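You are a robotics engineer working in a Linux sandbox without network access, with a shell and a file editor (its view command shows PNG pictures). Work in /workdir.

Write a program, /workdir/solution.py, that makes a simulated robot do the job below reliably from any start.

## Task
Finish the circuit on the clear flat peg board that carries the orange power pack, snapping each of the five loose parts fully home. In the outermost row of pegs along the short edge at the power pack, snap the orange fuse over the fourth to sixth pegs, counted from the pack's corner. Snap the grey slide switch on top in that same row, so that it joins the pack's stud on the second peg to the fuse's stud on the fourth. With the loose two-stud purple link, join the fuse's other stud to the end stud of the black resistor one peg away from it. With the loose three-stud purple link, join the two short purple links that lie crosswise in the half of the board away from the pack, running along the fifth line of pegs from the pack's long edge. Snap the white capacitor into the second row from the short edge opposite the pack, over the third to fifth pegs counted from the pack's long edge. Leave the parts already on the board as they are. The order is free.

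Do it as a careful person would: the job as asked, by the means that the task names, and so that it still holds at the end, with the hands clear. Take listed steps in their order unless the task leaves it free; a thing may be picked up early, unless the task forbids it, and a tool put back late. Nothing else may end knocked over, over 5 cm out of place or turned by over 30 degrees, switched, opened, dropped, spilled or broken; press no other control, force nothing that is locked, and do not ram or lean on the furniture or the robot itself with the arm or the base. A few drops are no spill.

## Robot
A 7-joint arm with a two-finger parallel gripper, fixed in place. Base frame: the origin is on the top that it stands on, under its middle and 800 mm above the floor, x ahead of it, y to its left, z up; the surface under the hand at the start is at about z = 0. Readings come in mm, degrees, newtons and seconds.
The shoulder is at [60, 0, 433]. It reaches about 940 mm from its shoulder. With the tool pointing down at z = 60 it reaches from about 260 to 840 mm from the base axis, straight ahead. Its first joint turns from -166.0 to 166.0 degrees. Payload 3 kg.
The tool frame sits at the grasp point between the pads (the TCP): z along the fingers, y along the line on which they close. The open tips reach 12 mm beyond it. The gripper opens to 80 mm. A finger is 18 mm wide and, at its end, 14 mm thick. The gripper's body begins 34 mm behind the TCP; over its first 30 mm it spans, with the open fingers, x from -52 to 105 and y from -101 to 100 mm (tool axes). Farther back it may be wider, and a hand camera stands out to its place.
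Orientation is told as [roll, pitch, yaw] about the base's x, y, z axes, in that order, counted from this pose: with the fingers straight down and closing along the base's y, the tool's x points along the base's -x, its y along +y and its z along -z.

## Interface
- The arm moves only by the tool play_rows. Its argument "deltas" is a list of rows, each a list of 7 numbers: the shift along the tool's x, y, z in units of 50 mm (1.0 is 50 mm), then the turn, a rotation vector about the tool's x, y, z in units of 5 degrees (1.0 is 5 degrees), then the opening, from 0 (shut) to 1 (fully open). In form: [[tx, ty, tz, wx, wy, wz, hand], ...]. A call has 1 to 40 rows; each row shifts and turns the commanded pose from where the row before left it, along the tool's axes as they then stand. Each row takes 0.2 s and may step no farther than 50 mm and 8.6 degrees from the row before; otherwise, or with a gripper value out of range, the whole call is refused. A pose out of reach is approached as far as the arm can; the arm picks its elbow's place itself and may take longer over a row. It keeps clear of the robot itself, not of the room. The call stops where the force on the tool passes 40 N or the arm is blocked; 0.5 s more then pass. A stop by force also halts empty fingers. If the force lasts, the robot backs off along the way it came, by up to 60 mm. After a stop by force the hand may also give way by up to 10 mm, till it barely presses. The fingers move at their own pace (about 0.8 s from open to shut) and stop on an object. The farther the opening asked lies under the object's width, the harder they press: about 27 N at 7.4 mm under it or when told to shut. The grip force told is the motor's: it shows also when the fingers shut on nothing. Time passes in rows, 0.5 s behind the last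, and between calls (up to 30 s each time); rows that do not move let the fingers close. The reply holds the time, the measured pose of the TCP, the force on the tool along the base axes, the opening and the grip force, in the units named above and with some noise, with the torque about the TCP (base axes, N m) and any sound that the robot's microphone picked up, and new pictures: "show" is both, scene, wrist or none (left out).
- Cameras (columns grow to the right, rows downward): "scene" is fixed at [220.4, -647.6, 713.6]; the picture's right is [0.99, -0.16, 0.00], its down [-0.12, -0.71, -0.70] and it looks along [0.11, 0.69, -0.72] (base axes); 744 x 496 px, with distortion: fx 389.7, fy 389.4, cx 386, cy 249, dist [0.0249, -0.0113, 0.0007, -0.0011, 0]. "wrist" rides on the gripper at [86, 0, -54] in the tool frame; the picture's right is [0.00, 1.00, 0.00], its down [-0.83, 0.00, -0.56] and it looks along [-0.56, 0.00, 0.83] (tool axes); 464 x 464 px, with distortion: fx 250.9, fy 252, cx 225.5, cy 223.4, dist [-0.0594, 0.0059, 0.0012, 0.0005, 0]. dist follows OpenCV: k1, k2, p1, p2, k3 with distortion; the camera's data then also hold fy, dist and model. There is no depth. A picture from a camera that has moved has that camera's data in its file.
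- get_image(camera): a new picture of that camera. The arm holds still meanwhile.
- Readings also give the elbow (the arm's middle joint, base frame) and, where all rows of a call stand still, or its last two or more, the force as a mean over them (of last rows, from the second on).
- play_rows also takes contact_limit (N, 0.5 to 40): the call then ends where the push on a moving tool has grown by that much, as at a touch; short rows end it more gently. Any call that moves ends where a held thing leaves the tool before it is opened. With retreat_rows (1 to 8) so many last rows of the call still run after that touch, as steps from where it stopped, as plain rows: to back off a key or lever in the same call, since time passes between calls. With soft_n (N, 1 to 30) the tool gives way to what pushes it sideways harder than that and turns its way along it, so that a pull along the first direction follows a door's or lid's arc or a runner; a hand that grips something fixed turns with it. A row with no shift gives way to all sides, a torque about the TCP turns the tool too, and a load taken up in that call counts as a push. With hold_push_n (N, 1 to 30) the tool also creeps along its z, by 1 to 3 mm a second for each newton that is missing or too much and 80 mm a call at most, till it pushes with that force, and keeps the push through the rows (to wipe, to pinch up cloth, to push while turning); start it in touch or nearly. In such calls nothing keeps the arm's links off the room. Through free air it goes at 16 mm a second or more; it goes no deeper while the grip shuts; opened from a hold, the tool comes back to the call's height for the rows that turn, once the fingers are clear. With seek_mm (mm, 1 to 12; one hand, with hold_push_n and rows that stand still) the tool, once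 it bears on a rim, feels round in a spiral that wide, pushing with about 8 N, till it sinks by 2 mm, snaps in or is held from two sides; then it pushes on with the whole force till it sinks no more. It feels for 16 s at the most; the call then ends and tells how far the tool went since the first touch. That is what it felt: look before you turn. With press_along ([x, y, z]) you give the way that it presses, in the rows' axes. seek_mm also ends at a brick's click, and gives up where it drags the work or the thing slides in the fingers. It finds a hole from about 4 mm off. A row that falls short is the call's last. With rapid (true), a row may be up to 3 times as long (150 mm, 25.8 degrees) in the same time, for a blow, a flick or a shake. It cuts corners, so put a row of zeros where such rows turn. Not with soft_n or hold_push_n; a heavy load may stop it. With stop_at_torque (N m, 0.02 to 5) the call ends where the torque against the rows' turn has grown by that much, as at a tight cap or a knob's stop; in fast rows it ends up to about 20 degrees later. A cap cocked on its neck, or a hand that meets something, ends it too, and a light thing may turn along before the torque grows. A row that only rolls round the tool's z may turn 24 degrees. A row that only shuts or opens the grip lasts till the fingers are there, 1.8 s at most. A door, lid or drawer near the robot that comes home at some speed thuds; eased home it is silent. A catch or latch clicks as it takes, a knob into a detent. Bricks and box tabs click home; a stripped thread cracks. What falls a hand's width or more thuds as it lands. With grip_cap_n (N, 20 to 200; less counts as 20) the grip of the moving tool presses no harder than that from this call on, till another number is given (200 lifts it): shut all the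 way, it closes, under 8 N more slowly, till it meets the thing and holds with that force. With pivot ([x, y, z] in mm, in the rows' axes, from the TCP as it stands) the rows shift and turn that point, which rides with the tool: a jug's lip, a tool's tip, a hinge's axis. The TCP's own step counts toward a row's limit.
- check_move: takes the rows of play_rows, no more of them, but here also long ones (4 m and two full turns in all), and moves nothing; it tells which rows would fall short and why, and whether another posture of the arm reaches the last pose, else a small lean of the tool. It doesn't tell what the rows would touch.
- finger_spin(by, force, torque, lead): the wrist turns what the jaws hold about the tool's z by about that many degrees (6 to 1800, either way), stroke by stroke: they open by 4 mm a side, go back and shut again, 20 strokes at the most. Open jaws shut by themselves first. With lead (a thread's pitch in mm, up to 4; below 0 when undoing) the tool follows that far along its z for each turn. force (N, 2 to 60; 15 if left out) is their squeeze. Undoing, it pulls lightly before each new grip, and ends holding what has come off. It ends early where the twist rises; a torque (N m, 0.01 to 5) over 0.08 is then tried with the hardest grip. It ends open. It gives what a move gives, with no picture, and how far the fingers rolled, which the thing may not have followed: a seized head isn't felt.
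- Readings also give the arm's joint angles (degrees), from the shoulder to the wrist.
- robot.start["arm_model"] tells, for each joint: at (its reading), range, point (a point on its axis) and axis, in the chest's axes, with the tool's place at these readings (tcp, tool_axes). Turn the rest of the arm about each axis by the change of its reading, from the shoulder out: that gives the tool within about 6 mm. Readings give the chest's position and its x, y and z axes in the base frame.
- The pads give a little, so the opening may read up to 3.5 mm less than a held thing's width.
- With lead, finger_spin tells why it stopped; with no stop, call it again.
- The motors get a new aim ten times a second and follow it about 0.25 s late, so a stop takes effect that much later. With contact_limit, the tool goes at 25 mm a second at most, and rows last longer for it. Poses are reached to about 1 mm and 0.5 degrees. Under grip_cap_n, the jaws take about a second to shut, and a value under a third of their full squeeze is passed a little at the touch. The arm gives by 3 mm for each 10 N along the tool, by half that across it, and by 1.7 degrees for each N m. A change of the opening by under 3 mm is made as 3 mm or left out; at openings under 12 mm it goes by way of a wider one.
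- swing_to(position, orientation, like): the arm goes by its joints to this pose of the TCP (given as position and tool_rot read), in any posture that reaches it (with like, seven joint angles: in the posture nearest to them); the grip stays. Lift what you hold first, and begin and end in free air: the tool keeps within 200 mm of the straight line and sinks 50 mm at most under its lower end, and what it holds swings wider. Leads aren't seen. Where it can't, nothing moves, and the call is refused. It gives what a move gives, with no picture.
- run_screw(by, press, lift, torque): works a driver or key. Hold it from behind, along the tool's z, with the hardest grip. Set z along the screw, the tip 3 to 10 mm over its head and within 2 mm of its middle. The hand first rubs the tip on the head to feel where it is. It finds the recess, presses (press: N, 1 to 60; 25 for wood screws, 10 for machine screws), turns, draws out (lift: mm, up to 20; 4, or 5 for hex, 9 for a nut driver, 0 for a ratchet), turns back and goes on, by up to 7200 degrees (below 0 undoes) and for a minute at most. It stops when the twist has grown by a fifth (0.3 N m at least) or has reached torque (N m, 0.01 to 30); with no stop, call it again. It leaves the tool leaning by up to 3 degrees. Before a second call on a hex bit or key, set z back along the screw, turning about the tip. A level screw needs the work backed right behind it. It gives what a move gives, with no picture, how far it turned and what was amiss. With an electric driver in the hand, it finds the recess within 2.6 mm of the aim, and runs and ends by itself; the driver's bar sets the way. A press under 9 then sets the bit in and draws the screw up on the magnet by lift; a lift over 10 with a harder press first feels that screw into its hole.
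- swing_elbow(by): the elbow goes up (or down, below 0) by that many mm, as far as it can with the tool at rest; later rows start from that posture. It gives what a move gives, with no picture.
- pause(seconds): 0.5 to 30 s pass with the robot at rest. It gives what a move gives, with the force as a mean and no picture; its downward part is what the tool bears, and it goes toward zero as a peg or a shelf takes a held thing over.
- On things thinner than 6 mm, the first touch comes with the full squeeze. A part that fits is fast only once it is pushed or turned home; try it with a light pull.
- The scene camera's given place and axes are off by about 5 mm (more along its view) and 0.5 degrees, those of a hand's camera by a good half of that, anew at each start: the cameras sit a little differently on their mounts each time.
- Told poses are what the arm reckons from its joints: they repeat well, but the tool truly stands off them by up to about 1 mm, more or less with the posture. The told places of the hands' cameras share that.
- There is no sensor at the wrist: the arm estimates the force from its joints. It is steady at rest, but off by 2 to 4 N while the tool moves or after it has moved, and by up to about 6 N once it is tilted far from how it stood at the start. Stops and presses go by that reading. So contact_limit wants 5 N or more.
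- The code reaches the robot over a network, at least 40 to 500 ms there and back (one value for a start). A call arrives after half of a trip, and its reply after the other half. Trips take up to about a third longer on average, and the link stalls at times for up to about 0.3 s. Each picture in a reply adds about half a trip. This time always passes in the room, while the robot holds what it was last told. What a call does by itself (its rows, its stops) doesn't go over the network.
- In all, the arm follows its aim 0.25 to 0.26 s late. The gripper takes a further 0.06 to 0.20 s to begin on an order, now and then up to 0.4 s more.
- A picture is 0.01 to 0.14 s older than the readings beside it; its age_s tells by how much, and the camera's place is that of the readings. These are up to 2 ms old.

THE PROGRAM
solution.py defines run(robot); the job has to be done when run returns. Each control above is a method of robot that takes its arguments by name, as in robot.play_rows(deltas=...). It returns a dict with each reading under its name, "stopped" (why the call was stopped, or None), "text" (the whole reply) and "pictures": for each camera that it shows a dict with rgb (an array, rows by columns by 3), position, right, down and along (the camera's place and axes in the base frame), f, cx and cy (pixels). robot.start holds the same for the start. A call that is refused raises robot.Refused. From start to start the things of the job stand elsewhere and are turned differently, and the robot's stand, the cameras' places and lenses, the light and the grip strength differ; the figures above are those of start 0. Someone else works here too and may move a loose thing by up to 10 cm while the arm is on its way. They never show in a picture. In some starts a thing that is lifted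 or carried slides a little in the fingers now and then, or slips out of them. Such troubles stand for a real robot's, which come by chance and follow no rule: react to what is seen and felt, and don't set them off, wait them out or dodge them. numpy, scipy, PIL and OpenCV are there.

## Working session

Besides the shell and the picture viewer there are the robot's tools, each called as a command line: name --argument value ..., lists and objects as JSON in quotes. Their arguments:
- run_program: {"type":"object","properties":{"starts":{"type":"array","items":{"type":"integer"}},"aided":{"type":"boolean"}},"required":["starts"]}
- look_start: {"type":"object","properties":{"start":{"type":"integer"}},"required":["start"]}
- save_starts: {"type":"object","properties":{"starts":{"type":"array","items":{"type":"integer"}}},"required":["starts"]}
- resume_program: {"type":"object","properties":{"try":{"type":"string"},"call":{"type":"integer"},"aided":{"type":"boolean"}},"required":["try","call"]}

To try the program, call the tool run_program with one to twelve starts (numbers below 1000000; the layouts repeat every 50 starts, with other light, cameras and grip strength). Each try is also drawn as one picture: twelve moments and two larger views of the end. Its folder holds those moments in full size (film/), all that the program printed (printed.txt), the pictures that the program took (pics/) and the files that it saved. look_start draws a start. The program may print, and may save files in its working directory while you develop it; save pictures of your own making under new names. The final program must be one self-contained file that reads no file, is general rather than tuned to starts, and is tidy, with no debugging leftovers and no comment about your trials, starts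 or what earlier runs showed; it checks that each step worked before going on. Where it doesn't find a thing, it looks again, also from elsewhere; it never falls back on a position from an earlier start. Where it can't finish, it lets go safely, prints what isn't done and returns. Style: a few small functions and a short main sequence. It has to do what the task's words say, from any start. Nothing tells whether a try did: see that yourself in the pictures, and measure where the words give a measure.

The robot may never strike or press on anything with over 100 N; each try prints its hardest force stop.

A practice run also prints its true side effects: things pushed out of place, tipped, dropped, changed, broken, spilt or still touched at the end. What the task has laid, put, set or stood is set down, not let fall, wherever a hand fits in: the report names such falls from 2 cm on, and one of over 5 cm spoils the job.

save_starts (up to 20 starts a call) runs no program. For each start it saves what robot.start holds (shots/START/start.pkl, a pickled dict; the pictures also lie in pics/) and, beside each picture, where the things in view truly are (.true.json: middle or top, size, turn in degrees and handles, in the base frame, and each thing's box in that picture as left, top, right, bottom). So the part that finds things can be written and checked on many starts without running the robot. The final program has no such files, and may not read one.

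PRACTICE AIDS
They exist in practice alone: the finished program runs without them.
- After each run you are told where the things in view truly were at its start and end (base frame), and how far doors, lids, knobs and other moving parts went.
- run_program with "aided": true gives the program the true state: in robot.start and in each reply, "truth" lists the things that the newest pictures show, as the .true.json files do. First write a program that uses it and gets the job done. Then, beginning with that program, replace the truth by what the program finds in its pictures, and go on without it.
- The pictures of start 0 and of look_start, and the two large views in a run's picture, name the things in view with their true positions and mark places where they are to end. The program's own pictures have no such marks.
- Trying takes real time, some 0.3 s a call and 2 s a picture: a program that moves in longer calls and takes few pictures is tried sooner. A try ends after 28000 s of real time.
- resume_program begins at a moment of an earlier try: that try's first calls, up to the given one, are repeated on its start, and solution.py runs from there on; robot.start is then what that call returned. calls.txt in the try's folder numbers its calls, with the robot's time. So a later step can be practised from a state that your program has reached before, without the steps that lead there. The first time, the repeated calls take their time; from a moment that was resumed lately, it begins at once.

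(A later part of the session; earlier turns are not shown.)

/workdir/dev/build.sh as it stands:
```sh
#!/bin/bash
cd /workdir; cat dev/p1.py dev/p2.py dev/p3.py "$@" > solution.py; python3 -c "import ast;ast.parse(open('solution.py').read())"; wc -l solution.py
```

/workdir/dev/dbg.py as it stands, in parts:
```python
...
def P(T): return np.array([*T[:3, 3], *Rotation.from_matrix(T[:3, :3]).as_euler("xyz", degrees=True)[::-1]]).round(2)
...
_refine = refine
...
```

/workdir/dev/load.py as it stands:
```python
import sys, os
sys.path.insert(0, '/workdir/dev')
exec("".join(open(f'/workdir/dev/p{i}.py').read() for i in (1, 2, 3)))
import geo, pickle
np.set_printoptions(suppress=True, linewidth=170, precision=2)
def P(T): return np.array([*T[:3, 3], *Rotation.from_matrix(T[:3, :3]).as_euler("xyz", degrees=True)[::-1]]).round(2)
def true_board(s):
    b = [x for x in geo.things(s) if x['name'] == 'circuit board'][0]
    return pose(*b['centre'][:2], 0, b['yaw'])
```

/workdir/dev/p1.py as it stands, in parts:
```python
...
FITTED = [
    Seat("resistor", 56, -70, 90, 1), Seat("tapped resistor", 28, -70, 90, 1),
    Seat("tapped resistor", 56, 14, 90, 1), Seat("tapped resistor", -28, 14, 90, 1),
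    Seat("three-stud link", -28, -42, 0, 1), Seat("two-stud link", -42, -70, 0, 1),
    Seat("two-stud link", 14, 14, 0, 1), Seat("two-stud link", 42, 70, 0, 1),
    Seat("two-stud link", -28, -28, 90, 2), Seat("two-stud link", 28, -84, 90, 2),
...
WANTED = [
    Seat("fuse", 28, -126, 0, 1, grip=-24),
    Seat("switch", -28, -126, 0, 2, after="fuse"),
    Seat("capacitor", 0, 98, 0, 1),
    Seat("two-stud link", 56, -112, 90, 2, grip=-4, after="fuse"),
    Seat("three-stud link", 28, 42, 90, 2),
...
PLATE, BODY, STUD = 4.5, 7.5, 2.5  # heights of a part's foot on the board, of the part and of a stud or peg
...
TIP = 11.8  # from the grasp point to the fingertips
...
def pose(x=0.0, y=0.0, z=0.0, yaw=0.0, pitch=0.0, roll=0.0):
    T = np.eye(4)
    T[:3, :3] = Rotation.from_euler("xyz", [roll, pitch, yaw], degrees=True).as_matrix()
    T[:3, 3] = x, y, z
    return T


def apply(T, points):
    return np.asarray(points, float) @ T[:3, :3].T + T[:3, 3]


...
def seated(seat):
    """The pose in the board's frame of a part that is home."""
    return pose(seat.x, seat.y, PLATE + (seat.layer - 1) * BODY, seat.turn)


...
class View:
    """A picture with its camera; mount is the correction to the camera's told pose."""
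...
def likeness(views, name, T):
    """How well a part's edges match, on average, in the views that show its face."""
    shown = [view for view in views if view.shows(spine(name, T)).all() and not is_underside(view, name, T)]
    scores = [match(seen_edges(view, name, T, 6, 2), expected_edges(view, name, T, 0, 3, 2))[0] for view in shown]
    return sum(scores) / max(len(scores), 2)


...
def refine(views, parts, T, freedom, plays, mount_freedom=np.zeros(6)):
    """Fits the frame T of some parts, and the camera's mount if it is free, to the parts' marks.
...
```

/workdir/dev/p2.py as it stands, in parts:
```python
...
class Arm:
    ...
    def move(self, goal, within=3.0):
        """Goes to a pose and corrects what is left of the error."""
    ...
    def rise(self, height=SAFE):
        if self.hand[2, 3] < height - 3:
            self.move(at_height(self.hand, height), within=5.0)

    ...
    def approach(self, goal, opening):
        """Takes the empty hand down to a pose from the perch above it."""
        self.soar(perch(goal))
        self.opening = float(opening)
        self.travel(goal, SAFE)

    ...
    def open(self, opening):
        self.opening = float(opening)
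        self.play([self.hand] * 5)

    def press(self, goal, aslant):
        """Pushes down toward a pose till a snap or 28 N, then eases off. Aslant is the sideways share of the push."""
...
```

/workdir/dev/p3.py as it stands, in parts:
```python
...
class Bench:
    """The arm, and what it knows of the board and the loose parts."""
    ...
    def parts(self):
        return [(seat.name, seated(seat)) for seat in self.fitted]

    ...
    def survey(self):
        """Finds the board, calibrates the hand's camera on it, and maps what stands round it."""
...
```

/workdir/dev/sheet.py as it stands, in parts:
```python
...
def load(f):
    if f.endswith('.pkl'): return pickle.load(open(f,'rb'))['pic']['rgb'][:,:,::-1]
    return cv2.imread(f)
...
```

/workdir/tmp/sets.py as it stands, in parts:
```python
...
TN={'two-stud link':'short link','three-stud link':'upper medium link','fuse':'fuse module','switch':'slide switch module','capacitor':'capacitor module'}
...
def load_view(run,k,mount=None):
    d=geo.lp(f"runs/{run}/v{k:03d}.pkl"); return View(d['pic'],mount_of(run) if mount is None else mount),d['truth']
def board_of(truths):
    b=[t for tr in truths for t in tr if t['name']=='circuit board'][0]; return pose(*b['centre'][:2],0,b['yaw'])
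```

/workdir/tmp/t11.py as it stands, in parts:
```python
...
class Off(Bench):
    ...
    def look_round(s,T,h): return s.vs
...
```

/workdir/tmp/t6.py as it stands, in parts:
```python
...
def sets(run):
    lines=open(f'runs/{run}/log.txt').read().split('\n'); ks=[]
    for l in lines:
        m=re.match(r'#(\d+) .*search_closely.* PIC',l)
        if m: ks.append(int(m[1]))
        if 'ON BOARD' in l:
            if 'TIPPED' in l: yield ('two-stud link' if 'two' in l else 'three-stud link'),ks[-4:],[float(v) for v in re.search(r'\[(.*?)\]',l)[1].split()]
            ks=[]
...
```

```bash
cd /workdir; python3 tmp/sw.py swi 046 | head -40; grep -n "snap/\|snap " runs/046_start51/log.txt | sed -E 's/ +/ /g; s/persist\/fit\///' | cut -c1-150 | sed -n '38,75p'
```

```text
start116 placed z  27.4 rel [ 0.07 -0.03  0.33]
    miss [-0.1 -0.2  1.   0.1] 32.5/1 32.3/6 32.3/11 31.1/16!
start51 placed z  27.3 rel [-0.07 -0.25 -0.13]
    miss [-0.   0.4  1.   0. ] 33.2/2 33.1/7 32.8/12 32.5/16 31.3/19 31.2/23 31.2/29 31.2/32
    miss [ 1.6  0.4  0.8 -0.4] 31.7/3 31.4/9 31.3/13 31.4/19 31.5/23 31.5/28 31.5/33
    miss [ 1.8  0.5  0.8 -0.4] 31.8/4 31.7/10 31.7/15 31.4/19 31.4/24 31.2/29 31.2/34
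    miss [ 1.7  0.5  0.8 -0.6] 31.4/7 31.5/12 31.4/17 31.4/22 31.4/28 31.4/31
    miss [ 1.7  0.6  0.8 -0.5] 31.5/2 31.5/6 31.5/12 31.4/17 31.4/22 31.2/26 31.2/31
    miss [ 2.   0.4  0.8 -1.1] 31.7/2 31.7/8 31.7/13 31.6/17 31.6/22 31.2/27 31.2/32
    miss [ 2.2  0.4  0.7 -0.8] 31.7/3 31.6/9 31.7/14 32.1/19!
start58 placed z  26.9 rel [-0.45 -0.01  0.03]
    miss [ 0.2 -0.1  1.  -0.9] 32.5/-1 32.3/5 32.1/11 30.5/13 30.4/16 30.4/22 30.3/26 30.3/29
    miss [ 1.7  0.4  0.9 -1.1] 30.7/3 30.7/4 30.7/8 30.6/10 30.5/12 30.7/15!
start62 placed z  27.6 rel [-0.49  0.23 -0.13]
    miss [-0.2 -0.1  1.1  0.1] 33.6/-1 33.4/6 32.9/12 32.0/16!
start67 placed z  29.2 rel [-0.08  0.41 -0.03]
    miss [-0.3 -0.4  1.1  0.6] 33.7/1 33.6/5 33.4/17 32.3/11!
start9 placed z  27.6 rel [-0.1  -0.34 -0.45]
    miss [ 0.2  0.3  1.  -0.1] 33.0/0 32.8/8 32.6/15 31.3/19 31.3/25 31.3/30
    miss [ 1.3 -0.   0.8 -0.5] 31.3/0 31.2/3 31.2/8 31.2/10 31.2/15!
294:#228 fit/snap/miss/look PIC wrist
297:#229 snap/open t368.7 [482.5, 604.0, 51.8] [0.2, 0.0, -6.4] F [1.7, 0.3, -0.7] w 13.1 0.0 mean force: [1.74, 0.29, -0.7]
298:#230 snap/move t369.7 [483.7, 604.5, 52.0] [0.2, 0.0, -7.0] F [0.8, 1.2, -0.8] w 13.1 0.0 
299:#231 snap/move t370.7 [484.6, 604.3, 38.7] [0.0, 0.0, -6.4] F [0.7, 1.2, 1.5] w 13.1 0.1 
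300:#232 fit/snap/press/touch t373.5 [484.8, 605.3, 33.2] [0.0, 0.1, -6.9] F [0.6, 0.6, 2.5] w 13.1 0.2 stopped in row 11: the force on the tool chang
301:#233 snap/press t374.5 [484.9, 605.3, 33.2] [0.1, 0.0, -6.9] F [1.3, 1.1, 4.8] w 13.1 0.0 
302:#234 snap/press t375.4 [485.1, 605.8, 33.1] [0.0, 0.0, -6.9] F [-0.2, -0.9, 6.8] w 13.4 0.7 
303:#235 snap/press t376.4 [485.1, 605.8, 33.1] [0.0, 0.0, -6.9] F [-1.0, -0.1, 8.3] w 13.4 0.3 
304:#236 snap/press t377.4 [485.3, 605.8, 32.8] [0.0, 0.0, -6.9] F [-1.0, -2.6, 11.8] w 13.4 0.5 
305:#237 snap/press t378.4 [485.2, 605.8, 32.8] [0.1, -0.1, -6.9] F [-0.2, -1.6, 13.2] w 13.4 0.6 
306:#238 snap/press t379.3 [485.1, 605.8, 32.5] [0.2, -0.2, -6.9] F [0.3, -1.0, 15.7] w 13.4 0.6 
307:#239 snap/press t380.3 [484.6, 605.5, 31.3] [0.2, -0.1, -6.9] F [-0.6, -1.9, 16.2] w 13.4 0.0 
308:#240 snap/press t381.3 [484.7, 605.7, 31.3] [0.1, -0.1, -6.9] F [-1.9, -3.9, 18.9] w 13.4 0.3 
309:#241 snap/press t382.2 [484.7, 605.8, 31.2] [0.2, -0.1, -6.9] F [-1.6, -3.7, 21.9] w 13.4 0.9 
310:#242 snap/press t383.2 [484.7, 605.8, 31.2] [0.3, -0.2, -6.9] F [-0.3, -2.1, 22.8] w 13.4 0.5 
311:#243 snap/press t384.2 [484.8, 605.9, 31.2] [0.3, -0.2, -6.9] F [-1.8, -4.2, 26.8] w 13.4 1.2 
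312:#244 snap/press t385.2 [484.8, 606.0, 31.2] [0.2, -0.2, -6.9] F [-2.6, -5.3, 28.8] w 13.4 0.3 
313:#245 snap/press t386.2 [484.9, 606.0, 31.2] [0.3, -0.2, -6.9] F [-2.0, -4.8, 31.7] w 13.4 1.4 
314:#246 snap/press t387.9 [484.7, 604.4, 47.6] [0.0, 0.0, -6.9] F [2.2, 1.6, -1.9] w 13.1 0.1 
315:#247 snap/open t389.7 [484.7, 604.6, 47.7] [0.0, 0.0, -6.9] F [2.5, 1.5, -1.9] w 30.1 0.1 mean force: [2.46, 1.52, -1.87]
316:#248 fit/snap/miss/look PIC wrist
319:#249 snap/open t391.9 [484.7, 604.6, 47.7] [0.0, 0.0, -6.9] F [2.4, 1.5, -1.9] w 13.1 0.2 mean force: [2.46, 1.52, -1.88]
320:#250 snap/move t392.9 [484.4, 606.1, 51.4] [0.0, 0.0, -6.9] F [2.6, 0.8, -2.2] w 13.1 0.0 
321:#251 snap/move t393.9 [484.5, 604.2, 39.0] [0.0, 0.0, -6.9] F [0.4, -1.3, 1.5] w 13.1 0.0 
322:#252 snap/move t394.9 [484.2, 605.6, 40.0] [0.0, 0.0, -6.4] F [0.3, -2.5, 1.4] w 13.1 0.0 
323:#253 snap/move t395.8 [485.2, 605.0, 39.1] [0.0, 0.0, -6.9] F [-0.4, -1.5, 1.9] w 13.1 0.0 
324:#254 snap/move t396.8 [483.7, 604.9, 39.0] [0.0, 0.0, -6.9] F [0.0, -1.4, 1.7] w 13.1 0.1 
325:#255 fit/snap/press/touch t399.6 [484.5, 604.9, 31.7] [0.0, 0.0, -6.4] F [0.3, -1.1, 3.3] w 13.4 0.2 stopped in row 11: the force on the tool chan
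326:#256 snap/press t400.6 [484.7, 605.2, 31.6] [0.0, 0.0, -6.4] F [-0.6, -2.2, 7.0] w 13.4 0.4 
327:#257 snap/press t401.5 [484.8, 605.5, 31.4] [0.0, 0.0, -6.4] F [-1.1, -3.0, 8.9] w 13.4 0.3 
328:#258 snap/press t402.5 [485.7, 606.0, 31.3] [0.2, 0.0, -6.4] F [-2.7, -3.1, 11.8] w 13.4 0.2 
329:#259 snap/press t403.5 [486.2, 606.3, 31.3] [0.3, 0.0, -6.4] F [-1.7, -1.3, 12.7] w 13.4 0.2 
330:#260 snap/press t404.5 [486.2, 606.3, 31.3] [0.2, 0.0, -6.4] F [-3.2, -2.9, 14.9] w 13.4 0.1 
331:#261 snap/press t405.4 [486.3, 606.6, 31.4] [0.2, 0.0, -6.4] F [-4.5, -4.7, 18.8] w 13.4 1.0 
332:#262 snap/press t406.4 [487.1, 606.9, 31.6] [0.3, 0.0, -6.4] F [-5.6, -4.4, 19.8] w 13.4 1.1 
333:#263 snap/press t407.4 [487.2, 606.9, 31.5] [0.3, 0.0, -6.4] F [-6.7, -5.3, 23.4] w 13.4 1.4 
334:#264 snap/press t408.4 [487.3, 606.9, 31.5] [0.5, -0.1, -6.4] F [-5.5, -3.6, 24.2] w 13.4 1.2 
335:#265 snap/press t409.3 [487.4, 607.0, 31.5] [0.5, 0.0, -6.4] F [-8.5, -5.1, 28.3] w 13.4 0.8 
```

```bash
cd /workdir; sed -n '120,150p' runs/045_start110/log.txt | sed -E 's/ +/ /g; s/persist\/fit\///' | cut -c1-170; grep -n "" runs/045_start110/calls.txt | sed -n '100,118p'
```

```text
 refine board [ 235.24 -529.13 0. 147.78 0. 0. ] d [-0.48 0. 0. -0.15 0. 0. ] ['13/15'] 
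 refine switch [ 326.1 -437.84 13.07 147.64 0.33 0. ] d [-0.19 0.33 0.07 -0.14 0.33 0. ] ['2/4'] 
#91 snap/open t149.9 [325.7, -437.2, 51.7] [-0.3, 0.0, -32.1] F [-1.5, 0.8, -0.9] w 13.2 0.1 mean force: [-1.35, 0.71, -0.94]
#92 snap/move t150.9 [326.1, -436.9, 51.7] [0.2, -0.1, -32.1] F [-2.0, 0.2, -1.4] w 13.2 0.1 
#93 snap/move t152.2 [325.6, -437.6, 39.4] [-0.2, 0.0, -32.6] F [-1.3, 0.8, -0.9] w 13.2 0.0 
#94 fit/snap/press/touch t154.9 [326.2, -438.7, 33.0] [-0.1, 0.0, -32.1] F [-1.7, 0.3, 0.2] w 13.2 0.0 stopped in row 10: the force on the tool changed by as much as was 
#95 snap/press t155.9 [326.3, -438.7, 32.9] [-0.1, 0.0, -32.1] F [-2.0, 1.0, 2.4] w 13.2 0.5 
#96 snap/press t156.9 [326.2, -438.7, 32.8] [-0.1, -0.1, -32.0] F [-1.8, 0.9, 6.5] w 13.2 0.3 
#97 snap/press t157.9 [326.4, -438.6, 32.7] [-0.2, -0.1, -32.1] F [-3.2, 0.6, 8.9] w 13.2 0.8 
#98 snap/press t158.9 [326.4, -438.7, 32.6] [-0.1, -0.2, -32.0] F [-2.0, 1.4, 13.1] w 13.2 0.7 
#99 snap/press t159.9 [326.2, -437.9, 31.5] [-0.2, -0.2, -32.1] F [-2.4, 1.0, 13.6] w 13.5 0.7 
#100 snap/press t160.9 [326.2, -437.9, 31.4] [-0.3, -0.2, -32.1] F [-2.2, 0.6, 16.3] w 13.5 1.3 
#101 snap/press t162.0 [326.2, -437.9, 31.4] [-0.2, -0.2, -32.1] F [-3.3, 2.3, 21.5] w 13.5 0.9 
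#102 snap/press t163.0 [326.3, -437.9, 31.4] [-0.3, -0.3, -32.1] F [-2.3, 1.5, 23.0] w 13.5 0.6 
#103 snap/press t164.0 [326.3, -437.9, 31.4] [-0.4, -0.4, -32.1] F [-3.0, -0.3, 27.0] w 13.5 0.8 
#104 snap/press t165.0 [326.3, -437.8, 31.4] [-0.4, -0.5, -32.1] F [-1.9, -1.4, 28.7] w 13.5 0.1 
#105 snap/press t166.6 [326.3, -437.5, 46.9] [-0.2, 0.0, -32.1] F [-1.3, -0.2, -1.5] w 13.2 0.0 
#106 snap/open t168.4 [326.4, -437.6, 47.8] [-0.2, 0.0, -32.1] F [-1.5, 0.1, -2.0] w 30.2 0.0 mean force: [-1.5, 0.1, -1.9]
#107 fit/snap/miss/look PIC wrist
 refine board [ 235.53 -529.28 0. 147.72 0. 0. ] d [-0.32 -0.03 0. -0.06 0. 0. ] ['13/15'] 
 refine switch [ 325.31 -436.52 12.86 147.83 -0.16 0. ] d [ 1.63 -0.37 -0.14 0.1 -0.16 0. ] ['2/4'] 
#108 snap/open t170.9 [326.4, -437.6, 47.8] [-0.2, 0.0, -32.1] F [-1.5, 0.2, -2.0] w 13.2 0.0 mean force: [-1.54, 0.1, -2.03]
#109 snap/move t171.9 [326.3, -438.4, 51.2] [0.3, -0.1, -32.1] F [-1.0, 1.8, -2.0] w 13.2 0.0 
#110 snap/move t172.9 [326.5, -437.7, 39.7] [-0.2, 0.0, -32.6] F [-2.2, 1.1, 0.6] w 13.2 0.1 
#111 fit/snap/press/touch t175.8 [327.2, -437.9, 31.5] [0.2, -0.1, -32.1] F [-1.0, 0.2, 1.4] w 13.2 0.0 stopped in row 11: the force on the tool changed by as much as was
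#112 snap/press t176.8 [327.2, -437.9, 31.4] [0.2, -0.1, -32.1] F [-1.3, 1.1, 3.7] w 13.2 0.1 
#113 snap/press t177.8 [327.3, -437.9, 31.4] [0.1, -0.1, -32.2] F [-2.5, 2.9, 9.0] w 13.2 0.0 
#114 snap/press t178.8 [327.3, -438.0, 31.4] [0.1, -0.1, -32.2] F [-3.1, 3.7, 11.5] w 13.2 0.0 
#115 snap/press t179.8 [327.5, -438.1, 31.3] [0.1, 0.0, -32.2] F [-7.1, 6.0, 17.6] w 13.2 0.1 
#116 snap/press t180.8 [327.5, -438.2, 31.3] [0.1, -0.1, -32.2] F [-4.6, 6.3, 19.5] w 13.2 0.1 
#117 snap/press t181.8 [327.6, -438.3, 31.3] [0.0, -0.1, -32.2] F [-6.9, 6.9, 24.6] w 13.2 0.0 
100:100 160.9 s play_rows
101:101 162.0 s play_rows
102:102 163.0 s play_rows
103:103 164.0 s play_rows
104:104 165.0 s play_rows
105:105 166.6 s play_rows
106:106 168.4 s play_rows
107:107 168.5 s get_image
108:108 170.9 s play_rows
109:109 171.9 s play_rows
110:110 172.9 s play_rows
111:111 175.8 s play_rows
112:112 176.8 s play_rows
113:113 177.8 s play_rows
114:114 178.8 s play_rows
115:115 179.8 s play_rows
116:116 180.8 s play_rows
117:117 181.8 s play_rows
118:118 182.8 s play_rows
```

```bash
cd /workdir; cat > dev/x7.py <<'E'

# ---- development: measures the switch after a first press without a snap
def measure(b, seat, tag):
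    home = b.board @ seated(seat)
    views = list(b.look_round(home, 110, spread=30))
    b.board, _ = _refine(views, b.parts(), b.board, (2, 2, 0, 1, 0, 0), (3, 2))
    for s in (WANTED[0], seat):
        home = b.board @ seated(s)
        T, ag = _refine(views, [(s.name, pose())], home, (3, 3, 3, 3, 3, 0), (3, 2))
        print(tag, s.name, P(inv(home) @ T), [int(a.sum()) for a in ag])
def _run(robot):
    b = Bench(robot); b.search = lambda *a: None
    b.arm.rise(150); b.survey(); b.fitted.append(WANTED[0]); seat = WANTED[1]; arm = b.arm
    measure(b, seat, "before")
    side = b.side(seat, b.board)
    for at in (-12, 12, -12, 12, 0, 0):
        top = b.board @ seated(seat) @ pose(at, 0, BODY + TIP, yaw=side)
        arm.approach(pose(z=20) @ top, 13)
        arm.move(pose(z=8) @ top, 0.7)
        arm.press(pose(z=-3) @ top, np.zeros(2))
        print("at", at, "latched", arm.latched)
        if arm.latched: break
    measure(b, seat, "after")
E
dev/build.sh dev/dbg.py dev/x7.py
```

```text
1217 solution.py
```

resume_program --try "runs/045_start110" --call 106 --aided true

```text
start 110: the program ran to its end; ended at 315 s after 88 calls; force stops 0; side effects: none; picture: runs/049_start110/film.png
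truly, at the start (base frame, mm): circuit board middle [235.0, -529.0, 4.0], turned 148.0 degrees; slide switch module middle [438.0, -127.0, 5.0], turned -135.0 degrees; fuse module middle [495.0, -184.0, 5.0], turned -135.0 degrees; capacitor module middle [552.0, -240.0, 6.0], turned -135.0 degrees; short link middle [276.0, -106.0, 5.0], turned -135.0 degrees
truly, at the end (base frame, mm): circuit board middle [236.0, -530.0, 4.0], turned 148.0 degrees; lead middle [375.0, -489.0, 43.0]; main switch middle [330.0, -440.0, 25.0], slid to 0.0 (shut 0.0, open 6.0); jack plug middle [345.0, -508.0, 35.0], turned 148.0 degrees; slide switch module middle [327.0, -438.0, 17.0], turned 148.0 degrees; power pack middle [347.0, -484.0, 16.0], turned 148.0 degrees; short link middle [309.0, -493.0, 10.0], turned 148.0 degrees; fuse module middle [280.0, -408.0, 10.0], turned 147.0 degrees; short link middle [257.0, -444.0, 17.0], turned 148.0 degrees; lower medium link middle [282.0, -509.0, 10.0], turned 148.0 degrees; short link middle [275.0, -521.0, 17.0], turned 148.0 degrees; tapped resistor middle [250.0, -456.0, 10.0], turned 148.0 degrees; resistor module middle [226.0, -441.0, 10.0], turned 148.0 degrees; tapped resistor middle [252.0, -557.0, 10.0], turned 148.0 degrees; short link middle [204.0, -476.0, 17.0], turned 148.0 degrees; short link middle [217.0, -534.0, 10.0], turned 148.0 degrees
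truly, parts that move: main switch slides from 0 (shut) to 6 (open) mm: 0 at the start, 0 to 0 on the way, 0 at the end
before fuse [ 0.23 -0.28 -0.36  0.24 -0.78  0.  ] [2, 2, 2, 0]
before switch [ 0.39 -0.27 -0.51 -0.05  0.24 -0.  ] [4, 3, 4, 4]
at -12 latched 0
at 12 latched 0
at -12 latched 1
after fuse [ 0.27 -0.22 -0.55  0.19 -1.01 -0.  ] [2, 2, 2, 0]
after switch [-0.07  0.04 -0.34  0.39  0.12  0.  ] [4, 3, 4, 4]
```

```bash
cd /workdir; grep "press" runs/049_start110/log.txt | sed -E 's/ +/ /g; s/persist\/fit\///; s/stopped.*//' | cut -c1-130
```

```text
#37 _run/press/touch t250.8 [336.6, -443.5, 31.4] [-0.1, 0.1, -32.4] F [-0.2, 1.0, 2.5] w 13.2 0.1 
#38 _run/press t251.9 [336.6, -443.5, 31.3] [-0.1, 0.0, -32.4] F [-0.9, 1.6, 4.5] w 13.2 0.2 
#39 _run/press t252.9 [336.9, -443.9, 31.3] [-0.1, 0.1, -32.4] F [-3.5, 4.9, 10.1] w 13.2 0.3 
#40 _run/press t253.9 [336.9, -443.9, 31.3] [-0.1, 0.0, -32.4] F [-2.7, 4.5, 12.0] w 13.2 0.1 
#41 _run/press t254.9 [337.0, -443.9, 31.3] [-0.2, 0.0, -32.4] F [-3.8, 2.9, 16.0] w 13.2 0.2 
#42 _run/press t255.9 [337.1, -444.0, 31.2] [-0.2, 0.0, -32.4] F [-4.2, 3.7, 18.7] w 13.2 0.2 
#43 _run/press t256.9 [337.1, -444.0, 31.2] [-0.2, -0.1, -32.4] F [-3.8, 3.6, 22.5] w 13.2 0.6 
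#44 _run/press t257.9 [337.2, -444.5, 31.2] [-0.2, -0.1, -32.4] F [-4.4, 4.7, 25.3] w 13.2 0.4 
#45 _run/press t258.9 [337.2, -444.5, 31.2] [-0.3, -0.2, -32.4] F [-3.9, 4.4, 29.2] w 13.2 0.3 
#46 _run/press t260.6 [336.9, -443.5, 46.7] [-0.2, 0.0, -32.4] F [-2.6, 0.3, -1.7] w 13.2 0.1 
#53 _run/press/touch t270.5 [316.4, -430.8, 31.6] [-0.1, 0.2, -32.4] F [-1.4, 1.5, 0.6] w 13.2 0.1 
#54 _run/press t271.5 [316.4, -430.8, 31.5] [-0.1, 0.1, -32.3] F [-2.0, 2.1, 2.6] w 13.2 0.1 
#55 _run/press t272.5 [316.4, -430.9, 31.5] [-0.1, 0.1, -32.3] F [-2.9, 4.1, 8.1] w 13.2 0.1 
#56 _run/press t273.5 [316.4, -430.9, 31.5] [-0.1, 0.0, -32.3] F [-1.7, 3.1, 9.5] w 13.2 0.1 
#57 _run/press t274.5 [316.5, -430.9, 31.4] [-0.2, 0.0, -32.4] F [-4.1, 3.2, 14.6] w 13.2 0.1 
#58 _run/press t275.5 [316.5, -430.9, 31.4] [-0.2, -0.1, -32.4] F [-3.0, 2.1, 16.4] w 13.2 0.0 
#59 _run/press t276.5 [316.5, -430.9, 31.4] [-0.2, -0.3, -32.4] F [-2.5, 4.7, 21.7] w 13.2 0.0 
#60 _run/press t277.6 [316.6, -430.9, 31.4] [-0.3, -0.3, -32.4] F [-2.8, 1.9, 23.2] w 13.2 0.0 
#61 _run/press t278.6 [316.6, -430.9, 31.3] [-0.3, -0.3, -32.4] F [-3.7, 3.7, 28.2] w 13.2 0.1 
#62 _run/press t279.6 [316.6, -431.0, 31.3] [-0.4, -0.4, -32.4] F [-2.5, 2.6, 30.0] w 13.2 0.0 
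#63 _run/press t281.2 [316.0, -430.3, 46.8] [-0.2, -0.1, -32.4] F [-2.0, 0.1, -1.2] w 13.2 0.0 
#70 _run/press/touch t290.8 [336.4, -444.3, 31.6] [0.1, -0.2, -32.6] F [-0.5, 0.1, 1.6] w 13.2 0.0 
#71 _run/press t291.8 [336.4, -444.3, 31.5] [0.1, -0.2, -32.6] F [-0.7, 0.7, 3.7] w 13.2 0.1 
#72 _run/press t292.8 [336.5, -444.4, 31.5] [0.1, -0.1, -32.6] F [-2.0, 2.3, 8.9] w 13.2 0.1 
#73 _run/press t293.8 [336.5, -444.4, 31.5] [0.1, -0.1, -32.6] F [-2.3, 3.3, 11.3] w 13.2 0.2 
#74 _run/press t294.8 [336.6, -444.5, 31.5] [0.0, -0.2, -32.6] F [-1.7, 3.1, 15.6] w 13.2 0.1 heard: snap
#75 _run/press t296.0 [336.3, -443.6, 46.2] [0.1, -0.2, -32.6] F [0.1, 0.6, -0.2] w 13.2 0.1 
```

```bash
cd /workdir; cat tmp/sets.py; cat runs/047_start103/pics/161_wrist.json | head -c 700; python3 -c "
import pickle
for a in pickle.load(open('tmp/onboard.pkl','rb')): print(a)"
```

```text
exec(open('/workdir/dev/load.py').read())
import re,glob,os
TN={'two-stud link':'short link','three-stud link':'upper medium link','fuse':'fuse module','switch':'slide switch module','capacitor':'capacitor module'}
def mount_of(run):
    for l in open(f'runs/{run}/log.txt'):
        m=re.search(r"refine board .*'\] \[(.*)\]",l)
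        if m: return pose(*map(float,m[1].split()))
def load_view(run,k,mount=None):
    d=geo.lp(f"runs/{run}/v{k:03d}.pkl"); return View(d['pic'],mount_of(run) if mount is None else mount),d['truth']
def board_of(truths):
    b=[t for tr in truths for t in tr if t['name']=='circuit board'][0]; return pose(*b['centre'][:2],0,b['yaw'])
{"position": [520.8, 306.7, 294.3], "right": [0.9096, 0.4153, 0.0031], "down": [0.3413, -0.7516, 0.5644], "along": [0.2367, -0.5123, -0.8255], "f": 250.9, "cx": 225.5, "cy": 223.4, "fy": 252.0, "dist": [-0.0594, 0.0059, 0.0012, 0.0005, 0], "model": "radial", "age_s": 0.112}('032_start13', 'two-stud link', [299, 301, 303, 305], (np.float64(10.0), np.float64(-95.0), np.float64(12.0)), 84)
('032_start13', 'three-stud link', [403, 405, 407, 409], (np.float64(4.0), np.float64(39.0), np.float64(14.0)), 164)
('032_start9', 'two-stud link', [322, 324, 326, 328], (np.float64(-9.0), np.float64(12.0), np.float64(11.0)), 90)
('032_start9', 'three-stud link', [411, 413, 415, 417], (np.float64(-20.0), np.float64(57.0), np.float64(19.0)), 90)
('045_start110', 'two-stud link', [259, 261, 263, 265], (np.float64(55.0), np.float64(-143.0), np.float64(12.0)), 25)
('045_start110', 'three-stud link', [367, 369, 371, 373], (np.float64(35.0), np.float64(-64.0), np.float64(24.0)), 1)
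('045_start113', 'two-stud link', [160, 162, 164, 166], (np.float64(9.0), np.float64(-96.0), np.float64(11.0)), 135)
('045_start113', 'two-stud link', [198, 200, 202, 204], (np.float64(10.0), np.float64(-96.0), np.float64(10.0)), 150)
('045_start113', 'two-stud link', [214, 216, 218, 220], (np.float64(9.0), np.float64(-96.0), np.float64(10.0)), 150)
('045_start113', 'three-stud link', [277, 279, 281, 283], (np.float64(10.0), np.float64(31.0), np.float64(12.0)), 9)
('045_start116', 'two-stud link', [190, 192, 194, 196], (np.float64(112.0), np.float64(-153.0), np.float64(5.0)), 0)
('045_start116', 'three-stud link', [275, 277, 279, 281], (np.float64(40.0), np.float64(19.0), np.float64(11.0)), 69)
('045_start9', 'two-stud link', [197, 199, 201, 203], (np.float64(57.0), np.float64(-73.0), np.float64(17.0)), 155)
('045_start9', 'three-stud link', [639, 641, 643, 645], (np.float64(8.0), np.float64(41.0), np.float64(13.0)), 161)
('046_start116', 'two-stud link', [185, 187, 189, 191], (np.float64(112.0), np.float64(-150.0), np.float64(5.0)), 0)
('046_start116', 'three-stud link', [271, 273, 275, 277], (np.float64(39.0), np.float64(14.0), np.float64(15.0)), 134)
('046_start51', 'three-stud link', [92, 94, 96, 98], (np.float64(13.0), np.float64(63.0), np.float64(13.0)), 8)
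('046_start51', 'two-stud link', [392, 394, 396, 398], (np.float64(92.0), np.float64(82.0), np.float64(10.0)), 0)
('046_start58', 'three-stud link', [93, 95, 97, 99], (np.float64(53.0), np.float64(57.0), np.float64(17.0)), 18)
('046_start58', 'two-stud link', [289, 291, 293, 295], (np.float64(65.0), np.float64(-108.0), np.float64(17.0)), 0)
('046_start62', 'three-stud link', [113, 115, 117, 119], (np.float64(-3.0), np.float64(58.0), np.float64(13.0)), 7)
('046_start62', 'two-stud link', [304, 306, 308, 310], (np.float64(72.0), np.float64(-94.0), np.float64(10.0)), 37)
('046_start62', 'two-stud link', [322, 324, 326, 328], (np.float64(73.0), np.float64(-94.0), np.float64(10.0)), 36)
('046_start62', 'two-stud link', [356, 358, 360, 362], (np.float64(73.0), np.float64(-96.0), np.float64(7.0)), 0)
('046_start62', 'two-stud link', [372, 374, 376, 378], (np.float64(73.0), np.float64(-95.0), np.float64(7.0)), 0)
('046_start67', 'two-stud link', [192, 194, 196, 198], (np.float64(14.0), np.float64(-106.0), np.float64(24.0)), 0)
('046_start67', 'three-stud link', [328, 330, 332, 334], (np.float64(-48.0), np.float64(4.0), np.float64(13.0)), 8)
('046_start9', 'two-stud link', [236, 238, 240, 242], (np.float64(43.0), np.float64(-73.0), np.float64(17.0)), 0)
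('046_start9', 'two-stud link', [256, 258, 260, 262], (np.float64(42.0), np.float64(-68.0), np.float64(17.0)), 0)
('046_start9', 'two-stud link', [364, 366, 368, 370], (np.float64(-37.0), np.float64(14.0), np.float64(15.0)), 165)
('046_start9', 'three-stud link', [442, 444, 446, 448], (np.float64(-3.0), np.float64(37.0), np.float64(9.0)), 155)
```

```bash
cd /workdir; cat > tmp/t20.py <<'E'
exec(open('/workdir/tmp/sets.py').read())
import json
from PIL import Image
def pv(run,k,mount=np.eye(4)):
    d=json.load(open(f'runs/{run}/pics/{k:03d}_wrist.json')); d['rgb']=np.array(Image.open(f'runs/{run}/pics/{k:03d}_wrist.png').convert('RGB')); return View(d,mount)
run='047_start103'
parts=[(s.name,seated(s)) for s in FITTED]
vs=[pv(run,k) for k in (7,10,12,15,17,19,22,24)]
B,ag=refine(vs,parts,pose(759,273,0,-128),(5,5,0,2,0,0),(7,3,2),(5,5,5,.5,.5,.5)); mount=inv(vs[0].told)@vs[0].camera; print(P(B),[a.sum() for a in ag],P(mount))
def rolls(views,name,T): return np.array([likeness(views,name,T@pose(z=BODY,roll=r)@pose(z=-BODY)) for r in (-60,-45,-30,0,30,45,60)])
for ks in ([161,163,165,167],[187,190,192,194],[214,216,218,221],[240,243,245,247]):
    views=[pv(run,k,mount) for k in ks]
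    for name,rough in (('two-stud link',pose(544,204,8,44)),('three-stud link',pose(615,120,8,45))):
        T=refine(views,[(name,pose())],rough,(10,10,10,10,20,0),(9,6,4,2))[0]
        print(name,P(T),rolls(views,name,T))
for run,name,ks,p,tilt in pickle.load(open('tmp/onboard.pkl','rb')):
    if tilt>75: continue
    views,trs=zip(*[load_view(run,k) for k in ks]); B=board_of(trs); c=apply(B,p)
    x=[x for tr in trs for x in tr if x['name']==TN[name] and norm(np.array(x['centre'])-c)<3][0]
    T=refine(views,[(name,pose())],pose(c[0],c[1],c[2]-5,x['yaw']+90),(10,10,10,10,20,0),(9,6,4,2))[0]
    print(run,name[:3],'tilt',tilt,'pitch',P(T)[4],rolls(views,name,T))
E
python3 tmp/t20.py
```

```text
[ 759.87  273.94    0.   -127.3     0.      0.  ] [np.int64(32), np.int64(32), np.int64(32), np.int64(32), np.int64(32), np.int64(29), np.int64(32), np.int64(29)] [ 0.32  2.29 -2.8  -0.27  0.3   0.19]
two-stud link [545.88 203.68   0.97  45.08   1.15   0.  ] [0.38 0.4  0.46 0.47 0.54 0.57 0.52]
three-stud link [616.35 121.46   0.    45.3   -0.03  -0.  ] [0.61 0.68 0.72 0.76 0.46 0.1  0.  ]
two-stud link [545.71 203.51   0.96  45.28   1.14   0.  ] [0.31 0.31 0.47 0.5  0.57 0.61 0.56]
three-stud link [616.34 121.19  -0.3   45.24  -0.17  -0.  ] [0.46 0.67 0.74 0.8  0.51 0.26 0.17]
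two-stud link [545.93 203.51   1.54  44.35   1.14   0.  ] [0.31 0.43 0.48 0.51 0.57 0.61 0.57]
three-stud link [616.31 121.33  -0.05  45.22   0.22   0.  ] [0.46 0.67 0.74 0.79 0.51 0.2  0.17]
two-stud link [546.13 203.43   1.67  44.41   1.04   0.  ] [0.3  0.42 0.47 0.5  0.56 0.6  0.56]
three-stud link [616.26 121.49   0.51  45.23  -0.     0.  ] [0.45 0.66 0.74 0.79 0.51 0.27 0.18]
045_start110 two tilt 25 pitch 24.3 [0.25 0.43 0.65 0.79 0.67 0.46 0.28]
045_start110 thr tilt 1 pitch 0.71 [0.16 0.41 0.58 0.65 0.6  0.41 0.37]
045_start113 thr tilt 9 pitch 9.2 [0.22 0.36 0.58 0.68 0.57 0.39 0.25]
045_start116 two tilt 0 pitch 0.37 [0.3  0.47 0.7  0.83 0.7  0.45 0.16]
045_start116 thr tilt 69 pitch -2.18 [0.12 0.2  0.14 0.1  0.15 0.04 0.05]
046_start116 two tilt 0 pitch 0.55 [0.39 0.46 0.71 0.83 0.7  0.46 0.3 ]
046_start51 thr tilt 8 pitch 8.19 [0.25 0.5  0.63 0.74 0.61 0.29 0.2 ]
046_start51 two tilt 0 pitch 0.29 [0.25 0.45 0.7  0.82 0.7  0.56 0.36]
046_start58 thr tilt 18 pitch -2.45 [0.29 0.36 0.52 0.64 0.64 0.49 0.31]
046_start58 two tilt 0 pitch -0.15 [0.31 0.38 0.58 0.66 0.6  0.51 0.39]
046_start62 thr tilt 7 pitch 6.81 [0.26 0.41 0.62 0.72 0.63 0.42 0.15]
046_start62 two tilt 37 pitch 0.77 [0.4  0.7  0.71 0.61 0.55 0.38 0.25]
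046_start62 two tilt 36 pitch 0.63 [0.38 0.68 0.7  0.61 0.54 0.39 0.26]
046_start62 two tilt 0 pitch -0.07 [0.24 0.42 0.63 0.72 0.63 0.43 0.22]
046_start62 two tilt 0 pitch 0.08 [0.24 0.43 0.63 0.73 0.65 0.43 0.22]
046_start67 two tilt 0 pitch -0.14 [0.38 0.38 0.58 0.66 0.59 0.4  0.33]
046_start67 thr tilt 8 pitch 8.35 [0.4  0.5  0.62 0.71 0.61 0.41 0.33]
046_start9 two tilt 0 pitch -0.06 [0.38 0.39 0.55 0.6  0.54 0.35 0.13]
046_start9 two tilt 0 pitch -0.25 [0.35 0.37 0.54 0.58 0.52 0.34 0.21]
```

```bash
cd /workdir; for r in $(ls runs | grep -E "^04[0-6]"); do [ -f runs/$r/log.txt ] && grep -q "ROLL" runs/$r/log.txt && echo "== $r: $(grep -E 'ROLL|DROP-TRUTH|ON BOARD|PICK' runs/$r/log.txt | sed -E 's/.*DROP-TRUTH.* t([0-9]+)$/t\1/; s/ *ROLL (...).*/ROLL-\1/; s/.*ON BOARD.*TIPPED/tip/; s/.*ON BOARD.*/up/; s/ *PICK (...).*/pick-\1/' | uniq | tr '\n' ' ')"; done
```

```text
== 040_start16: up pick-thr t155 pick-two t155 tip ROLL-two t155 tip ROLL-two t155 pick-two tip ROLL-thr tip ROLL-thr tip ROLL-thr t90 tip ROLL-thr up pick-thr 
== 040_start63: pick-thr t155 pick-two t155 tip ROLL-two t155 tip ROLL-two t155 tip ROLL-two t155 tip ROLL-two t155 tip ROLL-two t155 tip ROLL-two t155 tip ROLL-two t155 tip ROLL-two t155 tip ROLL-two t155 tip pick-two t155 tip ROLL-two t155 tip ROLL-two t155 tip ROLL-two t155 up pick-two tip ROLL-thr t90 tip ROLL-thr pick-thr 
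== 043_start10: up pick-thr t155 pick-two t155 tip ROLL-two t155 tip ROLL-two t155 pick-two tip ROLL-thr tip pick-thr t155 tip ROLL-thr t155 tip ROLL-thr t90 tip ROLL-thr up pick-thr 
== 043_start59: pick-thr t90 pick-two tip pick-thr t90 tip pick-thr up pick-two t90 up t90 tip pick-two t90 tip ROLL-two tip ROLL-two tip ROLL-two tip ROLL-two t90 tip ROLL-two tip ROLL-two tip ROLL-two t90 tip ROLL-two tip pick-thr t90 tip ROLL-thr t90 tip ROLL-thr tip pick-thr t90 tip ROLL-thr t90 tip ROLL-thr t90 tip ROLL-thr t90 tip ROLL-thr t90 tip ROLL-thr t90 tip ROLL-thr 
== 043_start63: pick-thr t90 pick-two t90 tip ROLL-two t90 tip ROLL-two t90 pick-two tip ROLL-thr pick-thr 
== 044_start109: pick-two t155 tip ROLL-two t90 tip ROLL-two pick-two pick-thr t90 tip ROLL-thr pick-thr 
== 044_start55: pick-thr t155 tip ROLL-thr t90 tip ROLL-thr pick-thr pick-two t155 tip pick-two t155 tip ROLL-two t90 tip ROLL-two up pick-two 
== 044_start60: pick-two t155 tip ROLL-two t90 tip ROLL-two pick-two up pick-thr up pick-thr up pick-thr 
== 045_start9: pick-fus pick-swi up pick-cap pick-two t155 up pick-thr t155 tip pick-thr t155 tip ROLL-thr t155 tip ROLL-thr tip ROLL-thr t90 tip ROLL-thr up pick-thr t155 
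== 046_start116: pick-fus up pick-swi up pick-cap pick-two up pick-two up pick-thr t134 tip pick-thr t155 tip ROLL-thr t155 tip ROLL-thr t155 tip ROLL-thr t90 tip ROLL-thr up pick-thr 
```

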